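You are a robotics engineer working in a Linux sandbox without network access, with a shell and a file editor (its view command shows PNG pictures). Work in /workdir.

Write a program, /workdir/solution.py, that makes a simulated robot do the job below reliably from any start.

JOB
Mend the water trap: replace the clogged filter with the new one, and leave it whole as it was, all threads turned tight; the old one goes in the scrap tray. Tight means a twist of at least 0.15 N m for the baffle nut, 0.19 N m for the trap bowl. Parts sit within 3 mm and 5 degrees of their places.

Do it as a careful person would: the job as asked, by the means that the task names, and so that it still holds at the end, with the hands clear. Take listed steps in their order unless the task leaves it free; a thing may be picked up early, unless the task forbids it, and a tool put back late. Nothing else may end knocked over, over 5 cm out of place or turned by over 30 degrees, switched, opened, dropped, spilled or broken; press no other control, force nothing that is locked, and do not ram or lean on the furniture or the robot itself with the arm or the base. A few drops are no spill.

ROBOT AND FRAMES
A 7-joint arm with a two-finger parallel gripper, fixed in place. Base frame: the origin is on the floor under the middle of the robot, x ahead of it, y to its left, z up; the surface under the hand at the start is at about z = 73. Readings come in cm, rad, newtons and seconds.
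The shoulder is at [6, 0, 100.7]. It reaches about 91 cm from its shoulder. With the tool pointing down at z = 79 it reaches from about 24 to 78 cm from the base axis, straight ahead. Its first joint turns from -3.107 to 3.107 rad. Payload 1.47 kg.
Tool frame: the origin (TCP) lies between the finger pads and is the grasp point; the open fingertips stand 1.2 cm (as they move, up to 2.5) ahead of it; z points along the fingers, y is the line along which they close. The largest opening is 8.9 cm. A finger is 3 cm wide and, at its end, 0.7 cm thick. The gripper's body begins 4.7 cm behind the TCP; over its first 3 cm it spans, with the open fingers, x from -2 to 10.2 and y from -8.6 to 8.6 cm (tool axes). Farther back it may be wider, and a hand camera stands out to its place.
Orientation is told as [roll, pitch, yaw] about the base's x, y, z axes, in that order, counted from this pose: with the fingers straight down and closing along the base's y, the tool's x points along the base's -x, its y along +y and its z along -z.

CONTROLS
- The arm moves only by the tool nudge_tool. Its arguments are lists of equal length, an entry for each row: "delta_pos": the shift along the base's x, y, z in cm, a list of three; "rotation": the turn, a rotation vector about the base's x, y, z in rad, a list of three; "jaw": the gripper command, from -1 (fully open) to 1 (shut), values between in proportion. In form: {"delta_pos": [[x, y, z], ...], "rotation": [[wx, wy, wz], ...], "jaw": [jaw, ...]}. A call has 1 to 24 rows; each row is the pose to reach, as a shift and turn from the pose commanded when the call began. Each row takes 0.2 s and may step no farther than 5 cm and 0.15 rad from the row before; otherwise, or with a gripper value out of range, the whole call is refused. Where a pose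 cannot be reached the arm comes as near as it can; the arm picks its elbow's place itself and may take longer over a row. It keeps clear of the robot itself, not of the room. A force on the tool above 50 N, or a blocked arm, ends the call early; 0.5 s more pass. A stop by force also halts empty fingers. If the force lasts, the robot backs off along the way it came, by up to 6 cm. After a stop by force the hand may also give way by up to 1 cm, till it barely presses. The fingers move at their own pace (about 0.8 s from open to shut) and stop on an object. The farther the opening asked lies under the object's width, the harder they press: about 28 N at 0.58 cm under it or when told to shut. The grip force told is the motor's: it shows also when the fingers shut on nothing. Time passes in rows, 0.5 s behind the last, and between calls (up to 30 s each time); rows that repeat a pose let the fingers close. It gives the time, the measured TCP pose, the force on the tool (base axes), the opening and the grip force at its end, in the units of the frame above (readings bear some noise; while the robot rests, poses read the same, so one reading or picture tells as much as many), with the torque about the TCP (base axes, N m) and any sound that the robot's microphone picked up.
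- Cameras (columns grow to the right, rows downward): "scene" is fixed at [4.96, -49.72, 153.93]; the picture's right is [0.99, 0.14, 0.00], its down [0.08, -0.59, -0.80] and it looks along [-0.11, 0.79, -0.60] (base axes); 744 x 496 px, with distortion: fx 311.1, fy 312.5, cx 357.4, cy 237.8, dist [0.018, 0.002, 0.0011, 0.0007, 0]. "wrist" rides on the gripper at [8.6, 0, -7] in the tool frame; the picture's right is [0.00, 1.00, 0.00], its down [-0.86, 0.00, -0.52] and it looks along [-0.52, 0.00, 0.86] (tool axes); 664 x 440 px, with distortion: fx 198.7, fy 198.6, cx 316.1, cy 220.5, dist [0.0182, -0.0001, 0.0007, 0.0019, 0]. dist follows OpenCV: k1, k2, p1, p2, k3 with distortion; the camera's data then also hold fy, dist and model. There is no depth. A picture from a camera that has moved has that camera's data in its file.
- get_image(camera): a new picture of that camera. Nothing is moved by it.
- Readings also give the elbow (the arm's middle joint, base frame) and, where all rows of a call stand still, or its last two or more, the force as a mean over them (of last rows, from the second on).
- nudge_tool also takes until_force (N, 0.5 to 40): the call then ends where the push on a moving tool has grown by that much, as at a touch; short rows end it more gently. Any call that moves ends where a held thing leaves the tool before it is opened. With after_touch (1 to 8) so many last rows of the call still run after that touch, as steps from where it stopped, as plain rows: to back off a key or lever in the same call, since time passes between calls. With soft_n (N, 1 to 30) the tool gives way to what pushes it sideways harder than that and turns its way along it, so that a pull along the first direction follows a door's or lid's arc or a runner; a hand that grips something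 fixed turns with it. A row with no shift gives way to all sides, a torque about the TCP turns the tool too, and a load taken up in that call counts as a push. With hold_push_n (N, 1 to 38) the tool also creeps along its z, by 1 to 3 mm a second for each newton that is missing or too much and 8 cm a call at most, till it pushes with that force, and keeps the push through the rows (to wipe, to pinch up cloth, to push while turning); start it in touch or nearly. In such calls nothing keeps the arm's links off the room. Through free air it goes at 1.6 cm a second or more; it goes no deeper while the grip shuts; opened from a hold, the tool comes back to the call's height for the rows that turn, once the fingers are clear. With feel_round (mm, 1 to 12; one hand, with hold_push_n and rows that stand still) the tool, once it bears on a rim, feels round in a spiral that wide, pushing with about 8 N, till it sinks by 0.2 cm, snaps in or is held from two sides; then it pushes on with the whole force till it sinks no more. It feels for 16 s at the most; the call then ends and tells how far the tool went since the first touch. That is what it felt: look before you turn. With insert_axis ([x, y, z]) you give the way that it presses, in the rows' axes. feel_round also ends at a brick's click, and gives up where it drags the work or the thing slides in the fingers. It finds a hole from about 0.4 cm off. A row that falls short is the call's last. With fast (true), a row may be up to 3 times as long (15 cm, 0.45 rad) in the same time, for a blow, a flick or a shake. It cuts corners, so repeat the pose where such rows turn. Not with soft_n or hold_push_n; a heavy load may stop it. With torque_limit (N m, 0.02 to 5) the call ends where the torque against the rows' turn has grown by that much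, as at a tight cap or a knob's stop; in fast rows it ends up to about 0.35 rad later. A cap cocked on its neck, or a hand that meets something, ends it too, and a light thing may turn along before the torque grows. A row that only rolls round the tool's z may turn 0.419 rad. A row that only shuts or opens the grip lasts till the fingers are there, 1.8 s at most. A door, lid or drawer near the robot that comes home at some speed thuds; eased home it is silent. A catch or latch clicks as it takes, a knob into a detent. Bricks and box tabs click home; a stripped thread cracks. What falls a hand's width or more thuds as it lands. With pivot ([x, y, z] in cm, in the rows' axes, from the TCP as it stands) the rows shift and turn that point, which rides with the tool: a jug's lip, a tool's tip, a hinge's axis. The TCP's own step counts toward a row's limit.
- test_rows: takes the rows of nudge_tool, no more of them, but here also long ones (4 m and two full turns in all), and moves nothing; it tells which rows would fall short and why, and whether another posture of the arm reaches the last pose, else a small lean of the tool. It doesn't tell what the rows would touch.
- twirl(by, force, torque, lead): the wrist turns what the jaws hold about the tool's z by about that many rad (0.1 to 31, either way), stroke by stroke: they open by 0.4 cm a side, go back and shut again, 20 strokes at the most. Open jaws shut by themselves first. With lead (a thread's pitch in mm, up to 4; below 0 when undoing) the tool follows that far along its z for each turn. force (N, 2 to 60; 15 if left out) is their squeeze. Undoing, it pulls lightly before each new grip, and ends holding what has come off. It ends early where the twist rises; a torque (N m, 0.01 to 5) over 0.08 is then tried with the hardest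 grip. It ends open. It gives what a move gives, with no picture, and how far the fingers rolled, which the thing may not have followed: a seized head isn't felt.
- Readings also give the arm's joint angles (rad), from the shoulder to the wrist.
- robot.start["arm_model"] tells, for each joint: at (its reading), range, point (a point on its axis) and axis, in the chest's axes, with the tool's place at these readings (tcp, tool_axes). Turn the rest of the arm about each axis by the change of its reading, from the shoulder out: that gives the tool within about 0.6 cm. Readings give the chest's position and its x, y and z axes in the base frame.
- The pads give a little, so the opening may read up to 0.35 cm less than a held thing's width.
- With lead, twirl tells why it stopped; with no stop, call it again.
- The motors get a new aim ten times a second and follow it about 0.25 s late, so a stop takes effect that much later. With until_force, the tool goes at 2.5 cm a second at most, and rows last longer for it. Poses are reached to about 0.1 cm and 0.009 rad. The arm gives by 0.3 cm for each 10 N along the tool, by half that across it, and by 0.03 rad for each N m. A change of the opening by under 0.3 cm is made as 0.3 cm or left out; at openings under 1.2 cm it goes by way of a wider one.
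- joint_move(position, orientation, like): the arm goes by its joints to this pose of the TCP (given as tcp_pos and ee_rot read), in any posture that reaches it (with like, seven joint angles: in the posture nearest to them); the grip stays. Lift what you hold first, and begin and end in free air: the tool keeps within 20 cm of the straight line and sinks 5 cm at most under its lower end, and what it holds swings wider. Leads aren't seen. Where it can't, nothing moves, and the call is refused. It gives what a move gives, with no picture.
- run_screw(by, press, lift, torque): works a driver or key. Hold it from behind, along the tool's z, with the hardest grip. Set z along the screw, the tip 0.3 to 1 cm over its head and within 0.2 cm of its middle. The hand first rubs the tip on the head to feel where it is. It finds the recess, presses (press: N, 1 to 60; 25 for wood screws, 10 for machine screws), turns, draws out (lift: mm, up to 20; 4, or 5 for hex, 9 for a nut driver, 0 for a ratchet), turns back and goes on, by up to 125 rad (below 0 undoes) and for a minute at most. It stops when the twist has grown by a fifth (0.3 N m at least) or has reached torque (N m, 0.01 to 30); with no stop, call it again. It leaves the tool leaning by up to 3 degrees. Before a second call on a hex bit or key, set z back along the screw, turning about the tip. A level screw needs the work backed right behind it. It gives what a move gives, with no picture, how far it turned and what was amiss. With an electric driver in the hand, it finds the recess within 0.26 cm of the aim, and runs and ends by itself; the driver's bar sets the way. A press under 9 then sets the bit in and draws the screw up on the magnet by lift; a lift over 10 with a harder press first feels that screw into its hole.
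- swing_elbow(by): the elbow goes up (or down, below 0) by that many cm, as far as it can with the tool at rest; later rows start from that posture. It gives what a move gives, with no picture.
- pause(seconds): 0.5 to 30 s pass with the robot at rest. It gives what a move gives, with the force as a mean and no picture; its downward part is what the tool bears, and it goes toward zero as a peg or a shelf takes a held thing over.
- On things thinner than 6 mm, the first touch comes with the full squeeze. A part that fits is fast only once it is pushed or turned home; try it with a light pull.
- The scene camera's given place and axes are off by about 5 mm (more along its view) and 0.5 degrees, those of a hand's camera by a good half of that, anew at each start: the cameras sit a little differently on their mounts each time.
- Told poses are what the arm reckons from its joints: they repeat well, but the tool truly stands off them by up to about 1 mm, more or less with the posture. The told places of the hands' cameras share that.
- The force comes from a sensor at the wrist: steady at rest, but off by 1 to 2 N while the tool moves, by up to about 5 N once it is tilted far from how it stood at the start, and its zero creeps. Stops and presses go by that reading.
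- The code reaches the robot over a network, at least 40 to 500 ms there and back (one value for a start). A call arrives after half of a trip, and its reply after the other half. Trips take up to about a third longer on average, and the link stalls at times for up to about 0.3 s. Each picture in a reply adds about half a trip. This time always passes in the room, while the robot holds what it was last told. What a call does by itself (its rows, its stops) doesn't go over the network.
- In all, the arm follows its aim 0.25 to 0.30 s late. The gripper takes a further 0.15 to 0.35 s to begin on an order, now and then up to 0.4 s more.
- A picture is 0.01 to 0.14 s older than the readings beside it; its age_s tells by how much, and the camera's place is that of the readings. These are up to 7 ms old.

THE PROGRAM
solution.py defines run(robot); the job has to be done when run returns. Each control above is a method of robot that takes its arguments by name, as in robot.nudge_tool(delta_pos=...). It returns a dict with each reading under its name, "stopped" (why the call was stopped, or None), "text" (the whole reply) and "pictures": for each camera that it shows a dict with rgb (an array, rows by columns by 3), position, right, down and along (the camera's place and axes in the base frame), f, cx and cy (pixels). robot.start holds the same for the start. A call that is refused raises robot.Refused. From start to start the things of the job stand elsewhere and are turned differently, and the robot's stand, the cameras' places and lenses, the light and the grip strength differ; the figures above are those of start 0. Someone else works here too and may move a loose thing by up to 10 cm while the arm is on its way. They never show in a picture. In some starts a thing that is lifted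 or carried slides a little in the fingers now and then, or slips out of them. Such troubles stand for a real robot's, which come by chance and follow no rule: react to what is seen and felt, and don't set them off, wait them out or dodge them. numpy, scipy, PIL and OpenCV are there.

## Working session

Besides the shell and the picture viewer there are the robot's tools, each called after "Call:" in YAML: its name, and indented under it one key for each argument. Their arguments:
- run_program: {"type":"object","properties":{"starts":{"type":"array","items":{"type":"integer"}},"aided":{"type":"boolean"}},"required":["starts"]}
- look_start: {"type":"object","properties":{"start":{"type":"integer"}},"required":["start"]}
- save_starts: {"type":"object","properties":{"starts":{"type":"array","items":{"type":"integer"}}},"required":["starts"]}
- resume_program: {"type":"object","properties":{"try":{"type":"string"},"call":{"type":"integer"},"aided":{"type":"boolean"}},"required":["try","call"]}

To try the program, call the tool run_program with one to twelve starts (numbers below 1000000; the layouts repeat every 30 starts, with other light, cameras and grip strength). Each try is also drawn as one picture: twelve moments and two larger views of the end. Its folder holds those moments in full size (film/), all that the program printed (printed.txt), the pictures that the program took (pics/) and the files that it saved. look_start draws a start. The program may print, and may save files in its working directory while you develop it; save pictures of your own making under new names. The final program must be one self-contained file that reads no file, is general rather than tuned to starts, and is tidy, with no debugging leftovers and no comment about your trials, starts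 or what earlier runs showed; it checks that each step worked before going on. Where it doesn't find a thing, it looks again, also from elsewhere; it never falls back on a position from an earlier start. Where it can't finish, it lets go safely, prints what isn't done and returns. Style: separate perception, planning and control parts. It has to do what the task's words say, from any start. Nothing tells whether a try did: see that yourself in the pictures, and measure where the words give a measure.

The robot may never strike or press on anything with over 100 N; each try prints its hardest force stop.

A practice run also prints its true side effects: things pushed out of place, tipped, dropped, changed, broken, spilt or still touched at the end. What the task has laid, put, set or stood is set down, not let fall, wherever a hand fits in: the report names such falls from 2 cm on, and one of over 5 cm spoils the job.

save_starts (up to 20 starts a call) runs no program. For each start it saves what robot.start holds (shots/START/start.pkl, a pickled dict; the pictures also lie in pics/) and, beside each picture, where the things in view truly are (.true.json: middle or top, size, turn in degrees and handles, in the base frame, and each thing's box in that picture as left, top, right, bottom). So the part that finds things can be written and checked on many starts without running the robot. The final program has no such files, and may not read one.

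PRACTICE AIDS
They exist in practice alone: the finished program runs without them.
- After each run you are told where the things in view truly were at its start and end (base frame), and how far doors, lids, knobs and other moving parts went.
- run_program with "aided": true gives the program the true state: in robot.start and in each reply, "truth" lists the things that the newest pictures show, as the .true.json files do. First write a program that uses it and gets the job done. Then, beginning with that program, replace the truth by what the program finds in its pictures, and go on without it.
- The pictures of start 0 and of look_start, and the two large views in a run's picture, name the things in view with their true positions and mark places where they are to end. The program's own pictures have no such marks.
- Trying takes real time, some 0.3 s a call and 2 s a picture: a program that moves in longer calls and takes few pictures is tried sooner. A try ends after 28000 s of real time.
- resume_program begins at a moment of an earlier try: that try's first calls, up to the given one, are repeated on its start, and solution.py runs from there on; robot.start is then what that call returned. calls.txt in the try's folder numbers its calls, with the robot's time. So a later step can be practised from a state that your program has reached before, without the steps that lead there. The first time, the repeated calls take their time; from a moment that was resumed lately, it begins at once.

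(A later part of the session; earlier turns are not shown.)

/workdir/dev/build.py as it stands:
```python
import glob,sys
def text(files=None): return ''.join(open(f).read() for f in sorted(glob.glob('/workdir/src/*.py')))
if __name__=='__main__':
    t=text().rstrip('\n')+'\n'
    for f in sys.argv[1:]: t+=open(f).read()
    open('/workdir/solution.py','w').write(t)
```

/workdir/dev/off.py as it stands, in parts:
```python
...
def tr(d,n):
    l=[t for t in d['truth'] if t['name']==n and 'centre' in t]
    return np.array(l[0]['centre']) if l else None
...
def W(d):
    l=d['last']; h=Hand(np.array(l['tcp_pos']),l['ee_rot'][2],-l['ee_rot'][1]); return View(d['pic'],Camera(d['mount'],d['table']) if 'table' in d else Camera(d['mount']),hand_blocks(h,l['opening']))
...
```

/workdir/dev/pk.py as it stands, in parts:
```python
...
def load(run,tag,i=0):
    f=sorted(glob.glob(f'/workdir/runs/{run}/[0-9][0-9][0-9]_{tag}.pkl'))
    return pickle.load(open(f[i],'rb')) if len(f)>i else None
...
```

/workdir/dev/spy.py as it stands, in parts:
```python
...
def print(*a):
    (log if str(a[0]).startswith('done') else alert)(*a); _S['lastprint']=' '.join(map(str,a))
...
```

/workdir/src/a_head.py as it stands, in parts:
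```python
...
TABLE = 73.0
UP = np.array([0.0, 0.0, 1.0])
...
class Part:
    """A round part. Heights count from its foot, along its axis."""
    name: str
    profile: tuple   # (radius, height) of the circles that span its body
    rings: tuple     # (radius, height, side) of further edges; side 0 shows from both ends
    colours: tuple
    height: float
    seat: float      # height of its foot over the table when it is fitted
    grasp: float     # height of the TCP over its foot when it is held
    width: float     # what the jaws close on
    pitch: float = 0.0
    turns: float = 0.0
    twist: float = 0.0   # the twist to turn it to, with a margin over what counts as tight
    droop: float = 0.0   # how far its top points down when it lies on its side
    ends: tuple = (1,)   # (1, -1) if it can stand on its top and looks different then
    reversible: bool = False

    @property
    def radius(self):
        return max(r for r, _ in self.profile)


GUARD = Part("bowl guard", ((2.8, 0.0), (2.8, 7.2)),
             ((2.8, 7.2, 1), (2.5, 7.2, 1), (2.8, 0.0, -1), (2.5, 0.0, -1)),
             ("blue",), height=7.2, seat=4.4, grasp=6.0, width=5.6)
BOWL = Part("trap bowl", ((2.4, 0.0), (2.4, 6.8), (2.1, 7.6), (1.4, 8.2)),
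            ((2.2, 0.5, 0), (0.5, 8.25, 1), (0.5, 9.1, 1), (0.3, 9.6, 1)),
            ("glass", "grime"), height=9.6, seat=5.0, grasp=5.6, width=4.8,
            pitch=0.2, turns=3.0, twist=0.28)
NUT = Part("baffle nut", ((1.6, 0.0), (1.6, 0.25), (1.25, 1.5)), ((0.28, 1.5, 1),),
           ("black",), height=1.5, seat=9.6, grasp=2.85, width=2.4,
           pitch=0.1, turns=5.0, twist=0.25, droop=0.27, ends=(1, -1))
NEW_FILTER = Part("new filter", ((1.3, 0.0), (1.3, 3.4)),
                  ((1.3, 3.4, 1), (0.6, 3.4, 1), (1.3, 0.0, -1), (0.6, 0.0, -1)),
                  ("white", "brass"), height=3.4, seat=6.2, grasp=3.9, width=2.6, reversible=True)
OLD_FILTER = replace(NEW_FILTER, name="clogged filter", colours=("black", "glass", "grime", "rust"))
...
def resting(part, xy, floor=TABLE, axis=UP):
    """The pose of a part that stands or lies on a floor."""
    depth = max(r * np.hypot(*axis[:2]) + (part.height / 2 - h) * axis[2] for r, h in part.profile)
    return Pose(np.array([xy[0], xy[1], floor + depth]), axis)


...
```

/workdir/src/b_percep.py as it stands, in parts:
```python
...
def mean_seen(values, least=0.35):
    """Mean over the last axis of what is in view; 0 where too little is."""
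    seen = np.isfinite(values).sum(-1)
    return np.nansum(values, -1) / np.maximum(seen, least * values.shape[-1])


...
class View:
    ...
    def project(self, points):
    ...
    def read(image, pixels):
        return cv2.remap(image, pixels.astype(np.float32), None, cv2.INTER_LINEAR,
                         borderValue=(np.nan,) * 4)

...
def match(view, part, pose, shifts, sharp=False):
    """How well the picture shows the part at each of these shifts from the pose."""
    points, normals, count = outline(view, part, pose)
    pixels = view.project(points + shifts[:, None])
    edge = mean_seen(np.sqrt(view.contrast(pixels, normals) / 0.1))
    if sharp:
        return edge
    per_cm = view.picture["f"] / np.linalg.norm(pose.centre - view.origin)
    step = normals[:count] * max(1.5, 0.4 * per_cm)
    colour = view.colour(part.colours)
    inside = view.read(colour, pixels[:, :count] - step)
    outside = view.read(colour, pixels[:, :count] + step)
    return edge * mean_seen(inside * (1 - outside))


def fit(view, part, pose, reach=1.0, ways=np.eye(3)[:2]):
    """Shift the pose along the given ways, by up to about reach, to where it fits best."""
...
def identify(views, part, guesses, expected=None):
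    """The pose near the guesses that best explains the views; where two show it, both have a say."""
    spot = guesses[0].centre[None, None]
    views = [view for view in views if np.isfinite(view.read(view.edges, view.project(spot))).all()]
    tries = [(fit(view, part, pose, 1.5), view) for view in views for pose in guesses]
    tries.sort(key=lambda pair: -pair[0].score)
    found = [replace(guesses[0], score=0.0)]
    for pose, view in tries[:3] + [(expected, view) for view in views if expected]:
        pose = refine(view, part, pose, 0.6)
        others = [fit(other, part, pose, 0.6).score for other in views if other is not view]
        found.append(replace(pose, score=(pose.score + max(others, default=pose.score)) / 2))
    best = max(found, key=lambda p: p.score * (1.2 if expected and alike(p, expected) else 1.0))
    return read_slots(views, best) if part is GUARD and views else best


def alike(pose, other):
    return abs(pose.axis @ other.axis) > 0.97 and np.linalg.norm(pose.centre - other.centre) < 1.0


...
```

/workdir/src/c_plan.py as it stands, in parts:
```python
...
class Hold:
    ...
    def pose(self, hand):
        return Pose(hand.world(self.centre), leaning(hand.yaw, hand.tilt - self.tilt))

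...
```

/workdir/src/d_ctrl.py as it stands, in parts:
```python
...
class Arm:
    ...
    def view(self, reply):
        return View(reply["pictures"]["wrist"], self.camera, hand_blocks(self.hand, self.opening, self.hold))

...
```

```bash
cd /workdir; python3 - <<'EOF'
import re
p='src/a_head.py'; s=open(p).read()
s=s.replace("""    reversible: bool = False
""","""    reversible: bool = False
    knob: float = 0.0    # the height of a brass knob on its axis
""")
s=s.replace("""            ("glass", "grime"), height=9.6, seat=5.0, grasp=5.6, width=4.8,
            pitch=0.2, turns=3.0, twist=0.28)""","""            ("glass", "grime", "black"), height=9.6, seat=5.0, grasp=5.6, width=4.8,
            pitch=0.2, turns=3.0, twist=0.28, knob=8.9)""")
open(p,'w').write(s)
p='src/b_percep.py'; s=open(p).read()
s=s.replace("""    return edge * mean_seen(inside * (1 - outside))
""","""    score = edge * mean_seen(inside * (1 - outside))
    if part.knob:
        knob = view.project(pose.centre + (part.knob - part.height / 2) * pose.axis + shifts[:, None])
        score *= 0.6 + np.nan_to_num(view.read(view.colours["brass"], knob)[:, 0], nan=0.5)
    return score
""")
s=s.replace("""    best = max(found, key=lambda p: p.score * (1.2 if expected and alike(p, expected) else 1.0))""",
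"""    best = max(found, key=lambda p: p.score * (1.2 if expected and alike(part, p, expected) else 1.0))""")
s=s.replace("""def alike(pose, other):
    return abs(pose.axis @ other.axis) > 0.97 and np.linalg.norm(pose.centre - other.centre) < 1.0
""","""def alike(part, pose, other):
    along = pose.axis @ other.axis
    return (abs(along) if part.reversible else along) > 0.97 and np.linalg.norm(pose.centre - other.centre) < 1.0
""")
open(p,'w').write(s)
EOF
cat > dev/v5.py <<'EOF'
exec(open('/workdir/dev/off.py').read())
M=pickle.load(open('dev/M.pkl','rb'))
PARTS={'bowlguard':GUARD,'trapbowl':BOWL,'bafflenut':NUT,'cloggedfilter':OLD_FILTER,'newfilter':NEW_FILTER}
# on-trap scores: every part model against every on-trap picture
for run in sorted(glob.glob('runs/018*')):
    print(run)
    F=sorted(glob.glob(run+'/*sight_on_trap*.pkl'))
    d0=pickle.load(open(F[0],'rb')); xy=(tr(d0,'bowl guard')+M[run][1])[:2]
    for f in F:
        d=pickle.load(open(f,'rb')); d['mount']=M[run][0]; v=W(d); s=f.split('/')[-1][4:8]+' '+f.split('.')[-2].ljust(14)
        for k,part in PARTS.items():
            p0=resting(part,xy,TABLE+part.seat+0.2); p=fit(v,part,p0,0.5,UP[None])
            s+=(' [%s %.2f %+.2f]' if k in f.split('.')[-2] else '  %s %.2f %+.2f ')%(k[:5],p.score,p.centre[2]-p0.centre[2]+0.2)
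        print(s)
EOF
python3 dev/v5.py
```

```text
runs/018_start30
take bowlguard      [bowlg 0.82 +0.06]  trapb 0.35 +0.35   baffl 0.45 -0.23   clogg 0.18 +0.88   newfi 0.02 -0.40 
take trapbowl        bowlg 0.03 -0.52  [trapb 0.56 +0.01]  baffl 0.22 +0.16   clogg 0.11 +0.67   newfi 0.05 -0.37 
take bafflenut       bowlg 0.01 +0.39   trapb 0.03 +0.24  [baffl 1.10 -0.04]  clogg 0.45 +0.92   newfi 0.00 +0.92 
take cloggedfilter   bowlg 0.01 -0.09   trapb 0.03 +0.42   baffl 0.08 +0.24  [clogg 0.76 -0.12]  newfi 0.01 -0.11 
refi newfilter       bowlg 0.01 +0.80   trapb 0.03 +0.55   baffl 0.02 +0.30   clogg 0.01 -0.08  [newfi 0.60 +0.01]
refi bafflenut       bowlg 0.01 +0.67   trapb 0.03 +0.41  [baffl 1.21 +0.03]  clogg 0.33 +0.92   newfi 0.11 +0.92 
refi trapbowl        bowlg 0.03 -0.52  [trapb 0.58 +0.10]  baffl 0.26 -0.06   clogg 0.10 +0.67   newfi 0.34 -0.47 
refi bowlguard      [bowlg 0.81 +0.06]  trapb 0.37 +0.35   baffl 0.43 -0.23   clogg 0.18 -0.38   newfi 0.03 -0.38 
runs/018_start33
take bowlguard      [bowlg 0.82 -0.01]  trapb 0.16 +0.35   baffl 0.35 -0.12   clogg 0.12 -0.30   newfi 0.01 -0.15 
take trapbowl        bowlg 0.07 -0.52  [trapb 0.58 +0.12]  baffl 0.20 -0.02   clogg 0.10 -0.17   newfi 0.02 -0.15 
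take bafflenut       bowlg 0.03 +0.42   trapb 0.04 +0.05  [baffl 0.91 +0.08]  clogg 0.35 -0.16   newfi 0.00 +0.48 
take cloggedfilter   bowlg 0.03 -0.05   trapb 0.04 -0.52   baffl 0.11 +0.28  [clogg 0.68 +0.08]  newfi 0.01 -0.08 
refi newfilter       bowlg 0.03 +0.30   trapb 0.04 -0.52   baffl 0.01 -0.52   clogg 0.02 -0.08  [newfi 0.76 +0.21]
reco bafflenut       bowlg 0.03 +0.55   trapb 0.04 -0.49  [baffl 0.01 +0.52]  clogg 0.02 +0.05   newfi 0.76 +0.27 
reco bafflenut       bowlg 0.03 +0.67   trapb 0.04 -0.52  [baffl 0.01 +0.42]  clogg 0.01 +0.05   newfi 0.76 +0.19 
reco bafflenut       bowlg 0.03 +0.06   trapb 0.04 +0.05  [baffl 0.01 +0.30]  clogg 0.02 -0.08   newfi 0.73 +0.13 
reco bafflenut       bowlg 0.03 +0.27   trapb 0.04 -0.52  [baffl 0.01 +0.41]  clogg 0.03 -0.08   newfi 0.77 +0.20 
runs/018_start36
take bowlguard      [bowlg 0.90 +0.09]  trapb 0.28 +0.35   baffl 0.32 -0.06   clogg 0.10 -0.42   newfi 0.00 -0.23 
take trapbowl        bowlg 0.03 -0.37  [trapb 0.42 +0.10]  baffl 0.19 +0.05   clogg 0.13 -0.33   newfi 0.01 -0.33 
take bafflenut       bowlg 0.02 -0.52   trapb 0.05 -0.52  [baffl 1.02 +0.03]  clogg 0.33 -0.15   newfi 0.00 +0.92 
take cloggedfilter   bowlg 0.02 -0.52   trapb 0.05 -0.51   baffl 0.08 +0.42  [clogg 0.72 +0.14]  newfi 0.03 -0.08 
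refi newfilter       bowlg 0.02 -0.52   trapb 0.05 -0.52   baffl 0.01 +0.16   clogg 0.01 +0.48  [newfi 0.75 -0.06]
refi bafflenut       bowlg 0.02 +0.17   trapb 0.04 -0.52  [baffl 1.23 -0.02]  clogg 0.26 +0.92   newfi 0.13 -0.36 
refi trapbowl        bowlg 0.03 -0.33  [trapb 0.38 +0.10]  baffl 0.23 -0.04   clogg 0.04 +0.67   newfi 0.31 -0.52 
refi bowlguard      [bowlg 0.90 +0.12]  trapb 0.30 +0.35   baffl 0.25 -0.08   clogg 0.11 -0.52   newfi 0.00 -0.40 
runs/018_start37
take bowlguard      [bowlg 0.80 -0.09]  trapb 0.15 +0.48   baffl 0.37 -0.20   clogg 0.13 -0.42   newfi 0.01 -0.40 
take trapbowl        bowlg 0.02 -0.20  [trapb 0.52 -0.11]  baffl 0.19 -0.04   clogg 0.11 -0.26   newfi 0.01 -0.26 
take bafflenut       bowlg 0.01 +0.92   trapb 0.05 +0.92  [baffl 1.17 +0.03]  clogg 0.43 +0.92   newfi 0.00 -0.16 
take cloggedfilter   bowlg 0.01 +0.82   trapb 0.06 +0.92   baffl 0.08 +0.10  [clogg 0.78 -0.16]  newfi 0.01 +0.48 
refi newfilter       bowlg 0.01 +0.92   trapb 0.06 +0.92   baffl 0.01 +0.51   clogg 0.03 -0.08  [newfi 0.77 +0.16]
refi bafflenut       bowlg 0.01 +0.57   trapb 0.04 +0.12  [baffl 1.29 -0.06]  clogg 0.36 +0.92   newfi 0.11 -0.27 
refi trapbowl        bowlg 0.02 -0.12  [trapb 0.55 -0.11]  baffl 0.23 -0.08   clogg 0.06 -0.34   newfi 0.26 -0.34 
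refi bowlguard      [bowlg 0.83 -0.06]  trapb 0.16 +0.48   baffl 0.35 -0.15   clogg 0.14 -0.33   newfi 0.01 -0.33 
runs/018_start42
take bowlguard      [bowlg 0.87 +0.09]  trapb 0.25 +0.35   baffl 0.35 -0.01   clogg 0.13 -0.12   newfi 0.03 -0.12 
take trapbowl        bowlg 0.03 -0.31  [trapb 0.65 +0.09]  baffl 0.14 +0.03   clogg 0.12 -0.13   newfi 0.04 -0.13 
take bafflenut       bowlg 0.01 +0.24   trapb 0.03 -0.52  [baffl 1.16 -0.05]  clogg 0.35 -0.22   newfi 0.00 +0.92 
take cloggedfilter   bowlg 0.01 -0.52   trapb 0.03 -0.52   baffl 0.10 +0.23  [clogg 0.80 -0.05]  newfi 0.01 -0.08 
refi newfilter       bowlg 0.01 -0.52   trapb 0.03 -0.52   baffl 0.01 +0.42   clogg 0.03 -0.08  [newfi 0.77 +0.13]
refi bafflenut       bowlg 0.01 +0.23   trapb 0.03 -0.52  [baffl 1.33 +0.06]  clogg 0.29 +0.92   newfi 0.10 -0.16 
refi trapbowl        bowlg 0.02 -0.23  [trapb 0.65 +0.10]  baffl 0.15 -0.02   clogg 0.07 -0.16   newfi 0.27 -0.16 
refi bowlguard      [bowlg 0.85 +0.05]  trapb 0.24 +0.35   baffl 0.37 +0.01   clogg 0.14 -0.08   newfi 0.02 -0.08 
runs/018_start43
take bowlguard      [bowlg 0.91 +0.01]  trapb 0.34 +0.35   baffl 0.37 -0.05   clogg 0.11 -0.52   newfi 0.01 -0.16 
take trapbowl        bowlg 0.03 -0.36  [trapb 0.70 +0.06]  baffl 0.21 -0.01   clogg 0.15 -0.16   newfi 0.03 -0.09 
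take bafflenut       bowlg 0.02 -0.52   trapb 0.07 -0.52  [baffl 1.11 -0.05]  clogg 0.39 +0.48   newfi 0.00 -0.13 
take cloggedfilter   bowlg 0.02 -0.52   trapb 0.06 -0.52   baffl 0.10 +0.37  [clogg 0.77 -0.01]  newfi 0.06 -0.08 
refi newfilter       bowlg 0.02 -0.52   trapb 0.07 -0.52   baffl 0.01 -0.52   clogg 0.03 -0.08  [newfi 0.87 +0.19]
refi bafflenut       bowlg 0.01 -0.30   trapb 0.07 -0.52  [baffl 1.29 -0.01]  clogg 0.39 +0.92   newfi 0.18 -0.12 
refi trapbowl        bowlg 0.03 -0.36  [trapb 0.78 +0.03]  baffl 0.22 -0.01   clogg 0.07 -0.44   newfi 0.19 -0.15 
refi bowlguard      [bowlg 0.92 +0.03]  trapb 0.33 +0.35   baffl 0.31 -0.02   clogg 0.11 -0.49   newfi 0.00 -0.27 
runs/018_start49
take bowlguard      [bowlg 0.86 -0.05]  trapb 0.28 +0.23   baffl 0.34 -0.11   clogg 0.11 -0.42   newfi 0.01 -0.02 
take trapbowl        bowlg 0.05 -0.51  [trapb 0.60 +0.12]  baffl 0.17 +0.01   clogg 0.16 -0.20   newfi 0.02 -0.02 
take bafflenut       bowlg 0.02 -0.51   trapb 0.07 -0.52  [baffl 0.99 +0.01]  clogg 0.48 +0.92   newfi 0.00 -0.08 
take cloggedfilter   bowlg 0.02 -0.52   trapb 0.07 -0.51   baffl 0.09 +0.55  [clogg 0.79 +0.06]  newfi 0.04 -0.08 
refi newfilter       bowlg 0.02 -0.42   trapb 0.07 -0.52   baffl 0.01 +0.26   clogg 0.01 +0.48  [newfi 0.90 -0.08]
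reco bafflenut       bowlg 0.02 -0.52   trapb 0.06 +0.51  [baffl 0.01 +0.23]  clogg 0.01 +0.48   newfi 0.83 -0.09 
reco bafflenut       bowlg 0.02 -0.52   trapb 0.06 +0.30  [baffl 0.01 +0.23]  clogg 0.01 +0.48   newfi 0.91 -0.08 
reco bafflenut       bowlg 0.02 -0.48   trapb 0.07 +0.80  [baffl 0.01 +0.31]  clogg 0.01 +0.48   newfi 0.87 -0.01 
reco bafflenut       bowlg 0.02 -0.52   trapb 0.07 -0.52  [baffl 0.01 +0.24]  clogg 0.01 +0.48   newfi 0.88 -0.08 
runs/018_start59
take bowlguard      [bowlg 0.89 +0.03]  trapb 0.21 +0.48   baffl 0.36 +0.02   clogg 0.09 -0.17   newfi 0.02 -0.17 
take trapbowl        bowlg 0.05 -0.34  [trapb 0.74 +0.03]  baffl 0.14 +0.02   clogg 0.14 -0.13   newfi 0.03 -0.13 
take bafflenut       bowlg 0.01 -0.52   trapb 0.06 -0.52  [baffl 0.80 +0.02]  clogg 0.53 +0.92   newfi 0.00 -0.09 
take cloggedfilter   bowlg 0.01 -0.40   trapb 0.05 -0.52   baffl 0.07 -0.52  [clogg 0.72 +0.03]  newfi 0.03 -0.08 
refi newfilter       bowlg 0.01 -0.13   trapb 0.06 -0.52   baffl 0.02 -0.52   clogg 0.01 -0.08  [newfi 0.67 +0.09]
refi bafflenut       bowlg 0.01 -0.17   trapb 0.06 -0.52  [baffl 1.07 +0.02]  clogg 0.35 +0.92   newfi 0.10 -0.19 
refi trapbowl        bowlg 0.06 -0.34  [trapb 0.72 +0.10]  baffl 0.17 +0.23   clogg 0.05 -0.16   newfi 0.21 -0.16 
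refi bowlguard      [bowlg 0.89 +0.03]  trapb 0.16 +0.35   baffl 0.35 +0.02   clogg 0.09 -0.22   newfi 0.02 -0.22 
```

```bash
cd /workdir; for s in 30 37 36 42; do echo == $s; grep -n -A14 "lower_onto_trap.bafflenut" runs/018_start$s/log.txt | cut -c1-210 | head -22; done; grep -h -i "hardest\|force stop" runs/018*/printed.txt | head
```

```text
== 30
298: 482.3 >> lower_onto_trap.bafflenut call 248
299- 484.3      249 nudge 5  [44.92, 31.8, 85.5] [-0.002, -0.889] F [0.2, 0.0, -0.3] M 0.01 o 2.39 q7 -1.452  
300- 484.3   in hand baffle nut [ 0.19  0.08 -2.1 ] 0
301- 487.2      250 nudge 10  [68.93, 25.1, 87.73] [-0.007, -0.22] F [-0.1, 0.6, -0.3] M 0.03 o 2.39 q7 -2.391  
302- 489.6      251 nudge 9 {'until_force': 4} [68.51, 25.11, 85.94] [0.019, -0.217] F [-3.0, 0.5, 0.6] M -0.01 o 2.44 q7 -2.395 in row 8: the force on the tool passed its limit at  
303: 489.6 ## ['lower_onto_trap.bafflenut'] stopped in row 8: the force on the tool passed its limit at 50 N (the readings are from after the stop); the commanded pose is now the measured one []
304- 489.6 ## slide baffle nut [ 0.36 -0.06 -0.03] tilt 0 tcp [68.51, 25.11, 85.94]
305- 489.6 ## trouble: the hand met something
306- 489.6 > recover.bafflenut call 251
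307- 489.6 >> put_aside call 251
308- 491.5      253 nudge 2  [68.55, 24.92, 87.61] [0.019, -0.218] F [-0.1, 0.3, -1.8] M 0.02 o 2.39 q7 -2.402  
309- 494.0      254 nudge 8  [50.58, 35.04, 88.17] [-0.005, -0.902] F [0.2, 0.3, 0.1] M 0.01 o 2.39 q7 -1.433  
310- 495.4      255 nudge 2  [50.56, 34.97, 85.73] [0.0, -0.909] F [0.4, 0.0, -0.2] M 0.01 o 2.39 q7 -1.421  
311- 495.4 >>> put_down call 256
312- 498.0      258 nudge 3  [50.56, 34.95, 79.97] [-0.002, -0.902] F [0.2, 0.3, 0.2] M 0.01 o 2.39 q7 -1.395  
313- 502.2      259 nudge 18 {'until_force': 3} [50.52, 34.97, 75.92] [-0.002, -0.901] F [0.0, 0.0, 0.2] M 0.02 o 2.39 q7 -1.368 in row 16: the force on the tool changed by as much  
314- 503.9      260 nudge 2  [50.53, 34.97, 75.92] [-0.002, -0.903] F [0.15, 0.13, -0.04] M 0.01 o 4.05 q7 -1.368  
315- 505.4      261 nudge 3  [50.53, 34.87, 80.87] [0.004, -0.904] F [0.4, 0.2, -0.2] M 0.01 o 4.05 q7 -1.4  
316- 505.4 >>>> sight.bafflenut call 261
317- 505.4    = sight True [50.8  34.82 73.75] [0. 0. 1.] 0.93 err [-0.1   0.22  0.05]
--
330: 516.1 >> lower_onto_trap.bafflenut call 270
== 37
335: 466.1 >> lower_onto_trap.bafflenut call 280
336- 467.9      281 nudge 5  [54.44, 38.13, 85.9] [-0.005, -0.897] F [0.5, -0.1, -0.2] M 0.0 o 2.42 q7 -1.407  
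337- 467.9   in hand baffle nut [ 0.05  0.02 -2.1 ] 1
338- 470.3      282 nudge 9  [68.88, 19.92, 87.63] [-0.002, -0.3] F [0.0, 0.4, 0.0] M 0.0 o 2.42 q7 -2.363  
339- 471.3      283 nudge 2  [68.89, 20.04, 87.84] [-0.002, -0.29] F [0.2, -0.3, -0.5] M 0.01 o 2.42 q7 -2.374  
340- 472.2      284 nudge 2  [68.83, 19.97, 87.81] [0.01, -0.29] F [0.3, 0.1, -0.1] M 0.0 o 2.42 q7 -2.377  
341- 474.3      285 nudge 9 {'until_force': 4} [68.88, 20.05, 86.18] [-0.003, -0.288] F [4.1, 2.8, 0.6] M 0.02 o 2.42 q7 -2.365 in row 8: the force on the tool passed its limit at  
342: 474.3 ## ['lower_onto_trap.bafflenut'] stopped in row 8: the force on the tool passed its limit at 50 N (the readings are from after the stop); the commanded pose is now the measured one []
343- 474.3 ## slide baffle nut [ 0.07 -0.03 -0.28] tilt 0 tcp [68.88, 20.05, 86.18]
344- 474.3 ## trouble: the hand met something
345- 474.3 > recover.bafflenut call 285
346- 474.3 >> put_aside call 285
347- 475.9      287 nudge 2  [68.8, 19.85, 87.75] [0.0, -0.288] F [0.1, 0.0, -0.3] M 0.0 o 2.42 q7 -2.374  
348- 478.3      288 nudge 9  [54.5, 38.14, 87.85] [0.002, -0.906] F [0.2, 0.1, -0.4] M 0.01 o 2.42 q7 -1.41  
349- 479.2      289 nudge 2  [54.51, 37.97, 85.86] [-0.004, -0.906] F [0.1, -0.1, -0.4] M 0.01 o 2.42 q7 -1.4  
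350- 479.2 >>> put_down call 290
351- 481.0      292 nudge 3  [54.43, 38.06, 79.96] [-0.004, -0.906] F [0.3, 0.1, -0.1] M 0.01 o 2.42 q7 -1.374  
352- 484.6      293 nudge 18 {'until_force': 3} [54.43, 38.06, 76.07] [0.005, -0.906] F [0.2, 0.2, 0.1] M 0.02 o 2.42 q7 -1.365 in row 15: the force on the tool changed by as much  
353- 486.2      294 nudge 2  [54.43, 38.06, 76.07] [0.005, -0.906] F [0.25, 0.17, -0.13] M 0.02 o 4.06 q7 -1.365  
354- 487.4      295 nudge 3  [54.47, 37.98, 80.88] [0.002, -0.906] F [0.2, -0.1, -0.2] M 0.0 o 4.06 q7 -1.384  
355- 487.4 >>>> sight.bafflenut call 295
356- 487.4    = sight True [54.4  37.93 73.75] [0. 0. 1.] 0.94 err [-0.1  -0.07  0.05]
== 36
343: 472.8 >> lower_onto_trap.bafflenut call 283
344- 474.6      284 nudge 5  [47.96, -4.34, 85.93] [-0.003, -1.674] F [-0.3, -0.4, -0.8] M 0.01 o 2.4 q7 -1.566  
345- 474.6   in hand baffle nut [ 0.05  0.05 -2.03] 0
346- 477.4      285 nudge 11  [68.98, 5.12, 87.69] [0.002, -0.518] F [-0.3, -0.5, -0.4] M 0.01 o 2.4 q7 -2.41  
347- 478.4      286 nudge 2  [68.87, 4.95, 87.79] [0.002, -0.52] F [-0.3, -0.3, -0.7] M 0.01 o 2.4 q7 -2.412  
348- 479.4      287 nudge 2  [68.86, 5.13, 87.74] [0.002, -0.52] F [-0.4, -0.4, -0.7] M 0.01 o 2.4 q7 -2.409  
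349- 480.5      288 nudge 2  [68.96, 5.04, 87.77] [-0.009, -0.52] F [-0.4, -0.4, -0.7] M 0.01 o 2.4 q7 -2.41  
350- 482.7      289 nudge 9 {'until_force': 4} [69.01, 5.07, 85.92] [0.0, -0.52] F [2.0, -1.0, -0.5] M 0.01 o 2.4 q7 -2.405 in row 8: the force on the tool changed by as much a 
351- 482.7 >> start_thread.bafflenut call 289
352- 483.9      290 nudge 3  [69.01, 5.07, 85.92] [0.0, -0.52] F [2.39, -0.34, 1.54] M 0.0 o 2.4 q7 -2.405  
353- 489.1      291 nudge 23 {'torque_limit': 0.16} [68.98, 5.06, 85.88] [0.003, -2.875] F [8.41, -0.32, -6.64] M 0.0 o 2.4 q7 -0.22  
354- 490.3      292 nudge 3  [68.97, 5.06, 85.88] [0.003, -2.875] F [3.01, -1.41, -0.56] M 0.01 o 2.4 q7 -0.22  
355- 490.3 >> screw_tight.bafflenut call 292
356- 491.9      293 nudge 2  [68.84, 5.04, 85.9] [0.003, -2.875] F [0.7, -0.71, -0.49] M 0.01 o 4.05 q7 -0.22  
357- 493.8      294 nudge 6  [68.89, 5.13, 85.92] [-0.001, -0.513] F [-0.7, -0.1, -0.4] M 0.0 o 4.05 q7 -2.398  
== 42
326: 442.7 >> lower_onto_trap.bafflenut call 273
327- 444.5      274 nudge 5  [47.02, 5.06, 85.05] [0.003, -1.448] F [0.0, -0.1, -0.2] M 0.0 o 2.4 q7 -1.576  
328- 444.5   in hand baffle nut [ 0.06 -0.03 -2.05] 0
329- 447.3      275 nudge 11  [68.98, 20.05, 87.71] [-0.004, -0.292] F [-0.3, -0.1, 0.1] M 0.02 o 2.4 q7 -2.44  
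330- 448.4      276 nudge 2  [68.95, 19.93, 87.74] [0.005, -0.293] F [0.2, -0.1, 0.0] M 0.01 o 2.4 q7 -2.443  
331- 449.4      277 nudge 2  [69.01, 20.03, 87.72] [-0.003, -0.293] F [0.0, -0.1, -0.2] M 0.01 o 2.4 q7 -2.438  
332- 451.6      278 nudge 9 {'until_force': 4} [68.92, 20.07, 85.95] [-0.002, -0.293] F [0.3, 0.5, 0.5] M 0.02 o 2.4 q7 -2.435 in row 8: the force on the tool changed by as much a 
333- 451.6 >> start_thread.bafflenut call 278
334- 452.8      279 nudge 3  [68.92, 20.06, 85.95] [-0.002, -0.293] F [1.02, 1.23, 2.6] M 0.01 o 2.4 q7 -2.435  
335- 458.0      280 nudge 23 {'torque_limit': 0.16} [69.08, 20.05, 85.89] [0.0, -2.649] F [7.07, 2.48, -4.8] M 0.04 o 2.4 q7 -0.236  
336- 459.2      281 nudge 3  [69.08, 20.04, 85.89] [0.002, -2.651] F [5.05, 2.01, -0.68] M -0.01 o 2.4 q7 -0.237  
337- 459.2 >> screw_tight.bafflenut call 281
338- 461.1      282 nudge 2  [69.08, 20.04, 85.89] [0.002, -2.649] F [0.12, 0.13, 0.26] M 0.0 o 4.05 q7 -0.237  
339- 462.9      283 nudge 6  [68.95, 19.98, 85.84] [-0.004, -0.293] F [0.0, 0.5, 0.2] M 0.01 o 4.05 q7 -2.412  
340- 463.9      284 nudge 2  [68.96, 19.98, 85.94] [0.005, -0.295] F [0.0, 0.1, 0.0] M 0.0 o 4.05 q7 -2.417  
```

```bash
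cd /workdir; for s in 30 37 36 42 43 59; do echo == $s; grep -A12 "lower_onto_trap.bowlguard" runs/018_start$s/log.txt | cut -c1-230 | grep -v "^.\{0,14\}$" | sed -n 5,13p; done
```

```text
== 30
 933.3      465 nudge 2  [68.85, 25.13, 95.48] [-0.003, -1.316] F [0.7, 0.6, -0.5] M 0.0 o 5.52 q7 -1.356  
 934.7      466 nudge 2  [68.9, 25.04, 95.51] [0.007, -1.316] F [0.8, 0.7, -0.6] M 0.01 o 5.52 q7 -1.363  
 936.0      467 nudge 2  [68.79, 25.04, 95.39] [-0.002, -1.316] F [0.5, 0.2, -0.8] M -0.01 o 5.52 q7 -1.356  
 940.1      468 nudge 24 {'until_force': 4} [68.83, 25.09, 91.39] [-0.002, -1.316] F [0.6, 0.5, 0.2] M -0.01 o 5.52 q7 -1.346 in row 16: the force on the tool changed by as much  
 951.6      469 nudge 4 {'hold_push_n': 8, 'feel_round': 4, 'insert_axis': [0, 0, -1]} [68.76, 25.4, 83.5] [-0.012, -1.321] F [0.62, 0.36, 2.48] M 0.01 o 5.47 q7 -1.311  ['the tool went since the first touch: [-0.09, 0.29, -7.89]'
 951.6 ## ['lower_onto_trap.bowlguard'] None ['the tool went since the first touch: [-0.09, 0.29, -7.89]']
 953.0      470 nudge 3 {'until_force': 4} [68.76, 25.41, 83.5] [-0.012, -1.321] F [1.3, 0.8, 1.5] M 0.0 o 5.47 q7 -1.311 in row 3: the force on the tool changed by as much a 
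 954.7      471 nudge 2  [68.76, 25.4, 83.5] [-0.012, -1.321] F [0.79, 0.49, 0.36] M 0.0 o 7.25 q7 -1.311  
 956.4      472 nudge 4  [68.71, 25.44, 91.42] [-0.011, -1.321] F [0.6, 0.6, 0.2] M -0.02 o 7.25 q7 -1.332  
== 37
 836.4      497 nudge 2  [68.88, 19.94, 95.49] [0.002, -1.262] F [0.2, 0.3, -0.9] M 0.01 o 5.42 q7 -1.471  
 837.3      498 nudge 2  [69.0, 19.88, 95.34] [0.002, -1.262] F [0.2, 0.1, -0.8] M 0.01 o 5.42 q7 -1.471  
 838.3      499 nudge 2  [68.91, 19.95, 95.46] [0.002, -1.252] F [0.3, 0.1, -1.1] M 0.02 o 5.42 q7 -1.478  
 843.7      500 nudge 24 {'until_force': 4} [68.89, 19.97, 88.27] [-0.005, -1.252] F [0.4, 0.1, -0.8] M 0.02 o 5.42 q7 -1.457  
 847.9      501 nudge 19 {'until_force': 4} [68.95, 19.98, 83.57] [0.002, -1.26] F [0.9, 0.5, -0.1] M 0.01 o 5.42 q7 -1.443 in row 18: the force on the tool changed by as much  
 849.4      502 nudge 2  [68.91, 19.88, 83.56] [0.002, -1.26] F [0.64, 0.37, -0.19] M 0.02 o 7.18 q7 -1.445  
 850.8      503 nudge 4  [68.92, 19.93, 91.43] [0.002, -1.26] F [0.6, -0.2, -0.1] M 0.01 o 7.18 q7 -1.463  
 850.8 >> snap_home call 503
 852.6      504 nudge 2  [68.91, 19.93, 91.43] [0.002, -1.26] F [0.58, -0.11, -0.14] M 0.01 o 4.95 q7 -1.463  
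== 36
 827.7      479 nudge 2  [68.81, 5.11, 95.52] [0.004, -1.611] F [-0.1, -0.5, -1.8] M 0.02 o 5.57 q7 -1.368  
 828.7      480 nudge 2  [68.89, 5.19, 95.47] [-0.005, -1.611] F [0.0, -0.5, -1.7] M 0.02 o 5.57 q7 -1.363  
 829.8      481 nudge 2  [68.82, 5.11, 95.49] [0.003, -1.611] F [-0.1, -0.4, -1.8] M 0.03 o 5.57 q7 -1.368  
 833.5      482 nudge 24 {'until_force': 4} [68.83, 5.12, 91.44] [0.003, -1.611] F [0.2, -0.2, -0.7] M 0.03 o 5.57 q7 -1.361 in row 16: the force on the tool changed by as much  
 843.1      483 nudge 4 {'hold_push_n': 8, 'feel_round': 4, 'insert_axis': [0, 0, -1]} [69.01, 5.31, 83.57] [-0.007, -1.609] F [-0.17, 0.31, 0.65] M 0.02 o 5.57 q7 -1.339  ['the tool went since the first touch: [0.18, 0.21, -7.87]
 843.1 ## ['lower_onto_trap.bowlguard'] None ['the tool went since the first touch: [0.18, 0.21, -7.87]']
 844.3      484 nudge 4 {'until_force': 4} [69.01, 5.31, 83.58] [-0.007, -1.609] F [0.0, 0.3, 0.1] M 0.02 o 5.57 q7 -1.339 in row 3: the force on the tool changed by as much a 
 845.7      485 nudge 2  [68.99, 5.31, 83.55] [-0.013, -1.609] F [0.01, -0.15, -0.82] M 0.02 o 7.19 q7 -1.333  
 847.3      486 nudge 4  [68.93, 5.31, 91.49] [-0.007, -1.609] F [0.0, -0.2, -1.1] M 0.02 o 7.19 q7 -1.354  
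== 42
 787.5      465 nudge 2  [68.95, 20.05, 95.53] [0.002, -1.264] F [0.2, -0.1, -0.2] M 0.01 o 5.45 q7 -1.477  
 788.5      466 nudge 2  [69.03, 19.93, 95.3] [-0.002, -1.271] F [-0.2, -0.7, -0.2] M 0.02 o 5.45 q7 -1.473  
 789.5      467 nudge 2  [68.99, 20.11, 95.53] [0.0, -1.269] F [0.1, 0.1, -0.2] M 0.02 o 5.45 q7 -1.471  
 794.9      468 nudge 24 {'until_force': 4} [69.05, 20.01, 88.42] [0.0, -1.262] F [0.2, 0.1, -0.1] M 0.02 o 5.45 q7 -1.466  
 799.3      469 nudge 20 {'until_force': 4} [69.02, 20.06, 83.55] [0.0, -1.265] F [0.3, 0.1, 1.0] M 0.02 o 5.45 q7 -1.45 in row 19: the force on the tool changed by as much  
 800.7      470 nudge 2  [69.01, 20.06, 83.55] [0.0, -1.265] F [0.25, 0.09, 0.61] M 0.02 o 7.15 q7 -1.45  
 802.1      471 nudge 4  [68.99, 20.04, 91.42] [0.0, -1.266] F [0.0, 0.0, 0.1] M 0.03 o 7.15 q7 -1.466  
 802.1 >> snap_home call 471
 803.5      472 nudge 2  [68.99, 20.03, 91.39] [0.0, -1.266] F [0.06, 0.03, 0.35] M 0.03 o 4.95 q7 -1.466  
== 43
 797.5      458 nudge 2  [68.99, 4.89, 95.36] [-0.005, -1.491] F [-0.4, 0.0, -1.3] M 0.01 o 5.56 q7 -1.525  
 798.7      459 nudge 2  [69.02, 4.84, 95.45] [0.002, -1.491] F [-0.1, 0.1, -1.5] M 0.02 o 5.56 q7 -1.531  
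 804.1      460 nudge 24 {'until_force': 4} [69.02, 4.89, 88.2] [0.004, -1.499] F [-0.5, 0.0, -1.4] M 0.03 o 5.56 q7 -1.532  
 808.3      461 nudge 19 {'until_force': 4} [69.05, 4.88, 83.58] [-0.005, -1.491] F [-0.7, 0.5, -0.3] M 0.03 o 5.56 q7 -1.529 in row 18: the force on the tool changed by as much  
 810.0      462 nudge 2  [69.04, 4.88, 83.58] [-0.005, -1.491] F [-0.36, 0.38, -0.57] M 0.03 o 7.2 q7 -1.529  
 811.4      463 nudge 4  [69.02, 4.83, 91.42] [-0.005, -1.491] F [-0.7, 0.3, -0.9] M 0.02 o 7.2 q7 -1.536  
 811.4 >> snap_home call 463
 812.8      464 nudge 2  [69.02, 4.82, 91.42] [-0.005, -1.491] F [-0.67, 0.29, -0.89] M 0.03 o 4.99 q7 -1.536  
 815.9      465 nudge 12  [69.03, 4.93, 88.28] [0.005, -0.273] F [-0.4, 0.2, -0.7] M 0.03 o 4.99 q7 -2.667  
== 59
 903.3      503 nudge 24 {'until_force': 4} [69.17, -4.97, 91.46] [-0.002, -1.761] F [-0.6, 0.2, 0.5] M 0.01 o 5.56 q7 -1.393 in row 16: the force on the tool changed by as much  
 919.2      504 nudge 4 {'hold_push_n': 8, 'feel_round': 4, 'insert_axis': [0, 0, -1]} [68.98, -4.65, 83.54] [-0.031, -1.756] F [-0.24, -0.21, 3.66] M 0.01 o 5.56 q7 -1.353  ['the tool went since the first touch: [-0.22, 0.32, -7.
 919.2 ## ['lower_onto_trap.bowlguard'] None ['the tool went since the first touch: [-0.22, 0.32, -7.93]']
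 920.4      505 nudge 3 {'until_force': 4} [68.99, -4.66, 83.54] [-0.032, -1.756] F [0.3, 0.2, 1.2] M 0.01 o 5.56 q7 -1.354 in row 3: the force on the tool changed by as much a 
 921.9      506 nudge 2  [69.0, -4.66, 83.54] [-0.03, -1.756] F [-0.07, 0.19, -0.08] M 0.01 o 7.16 q7 -1.358  
 923.4      507 nudge 4  [68.96, -4.69, 91.39] [-0.03, -1.756] F [0.1, -0.2, -0.3] M 0.01 o 7.16 q7 -1.375  
 923.4 >> snap_home call 507
 925.2      508 nudge 2  [68.96, -4.7, 91.38] [-0.03, -1.756] F [0.03, -0.2, -0.3] M 0.01 o 4.97 q7 -1.375  
 928.5      509 nudge 13  [69.15, -5.02, 88.31] [-0.002, -0.431] F [-0.2, 0.1, -0.2] M 0.0 o 4.97 q7 -2.628  
```

```bash
cd /workdir; cat dev/x1.py; cat runs/019_start37/printed.txt | cut -c1-200 | head -40
```

```text
def run(robot):
    arm=Arm(robot); arm.asked=0.0
    def show(t): 
        l=arm.last; print(t,l['tcp_pos'],l['ee_rot'][:2],'F',l.get('mean force',l['ft_force']),'M',l['moment'],l['opening'],l['stopped'] and l['stopped'][20:60],[ (t['centre'],t['tilt']) for t in l.get('truth',[]) if t['name'] in('baffle nut','new filter')])
    show('start')
    h=arm.hand
    arm.move(h.at_height(86.5)); show('near')
    for i in range(12):
        arm.nudge(-0.1*UP); show(i)
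        if abs(arm.force[2])>8: break
_n=Arm.note
def _nn(s,r): s.last=r; _n(s,r)
Arm.note=_nn
start [68.84, 19.97, 87.8] [-0.002, 0.011] F [0.3, 0.1, -0.1] M [-0.02, 0.06, 0.0] 2.42 None [([69.1, 20.0, 80.9], 0), ([68.9, 19.9, 85.7], 1)]
near [68.81, 19.93, 86.48] [-0.002, 0.011] F [0.1, -0.1, -0.1] M [0.01, 0.02, 0.0] 2.42 None [([69.1, 20.0, 80.9], 0), ([68.8, 19.9, 84.4], 1)]
0 [68.8, 19.95, 86.37] [-0.002, 0.011] F [0.06, -0.17, -0.15] M [0.02, 0.02, 0.01] 2.42 None [([69.1, 20.0, 80.9], 0), ([68.8, 19.9, 84.3], 1)]
1 [68.77, 19.94, 86.24] [-0.002, 0.011] F [0.14, -0.09, -0.09] M [-0.01, 0.04, 0.01] 2.42 None [([69.1, 20.0, 80.9], 0), ([68.8, 19.9, 84.1], 1)]
2 [68.77, 20.09, 86.16] [-0.002, 0.012] F [1.06, 1.14, 0.14] M [0.0, 0.04, 0.02] 2.54 None [([69.1, 20.0, 80.9], 0), ([69.0, 20.0, 83.8], 0)]
3 [68.77, 20.09, 86.16] [-0.004, 0.012] F [0.8, 2.94, 1.13] M [-0.08, 0.12, 0.04] 2.54 None [([69.1, 20.0, 80.9], 0), ([69.0, 20.0, 83.8], 0)]
4 [68.77, 20.09, 86.16] [-0.002, 0.012] F [-0.07, 2.6, 2.48] M [-0.08, 0.14, 0.03] 2.54 None [([69.1, 20.0, 80.9], 0), ([69.0, 20.0, 83.8], 0)]
5 [68.77, 20.08, 86.16] [-0.002, 0.01] F [-1.0, 2.24, 3.83] M [-0.05, 0.15, 0.03] 2.54 None [([69.1, 20.0, 80.9], 0), ([69.0, 20.0, 83.8], 0)]
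6 [68.77, 20.08, 86.15] [0.0, 0.01] F [-1.96, 1.84, 5.2] M [-0.01, 0.15, 0.03] 2.54 None [([69.1, 20.0, 80.9], 0), ([69.0, 20.0, 83.8], 0)]
7 [68.77, 20.08, 86.15] [0.0, 0.01] F [-2.8, 1.52, 6.51] M [-0.03, 0.16, 0.02] 2.54 None [([69.1, 20.0, 80.9], 0), ([69.0, 20.0, 83.8], 0)]
8 [68.77, 20.08, 86.15] [0.0, 0.01] F [-3.09, 1.41, 7.2] M [-0.01, 0.18, 0.03] 2.54 None [([69.1, 20.0, 80.9], 0), ([69.0, 20.0, 83.8], 0)]
9 [68.77, 20.08, 86.15] [0.002, 0.009] F [-3.81, 1.12, 8.17] M [-0.03, 0.14, 0.04] 2.54 None [([69.1, 20.0, 80.9], 0), ([69.0, 20.0, 83.8], 0)]
```

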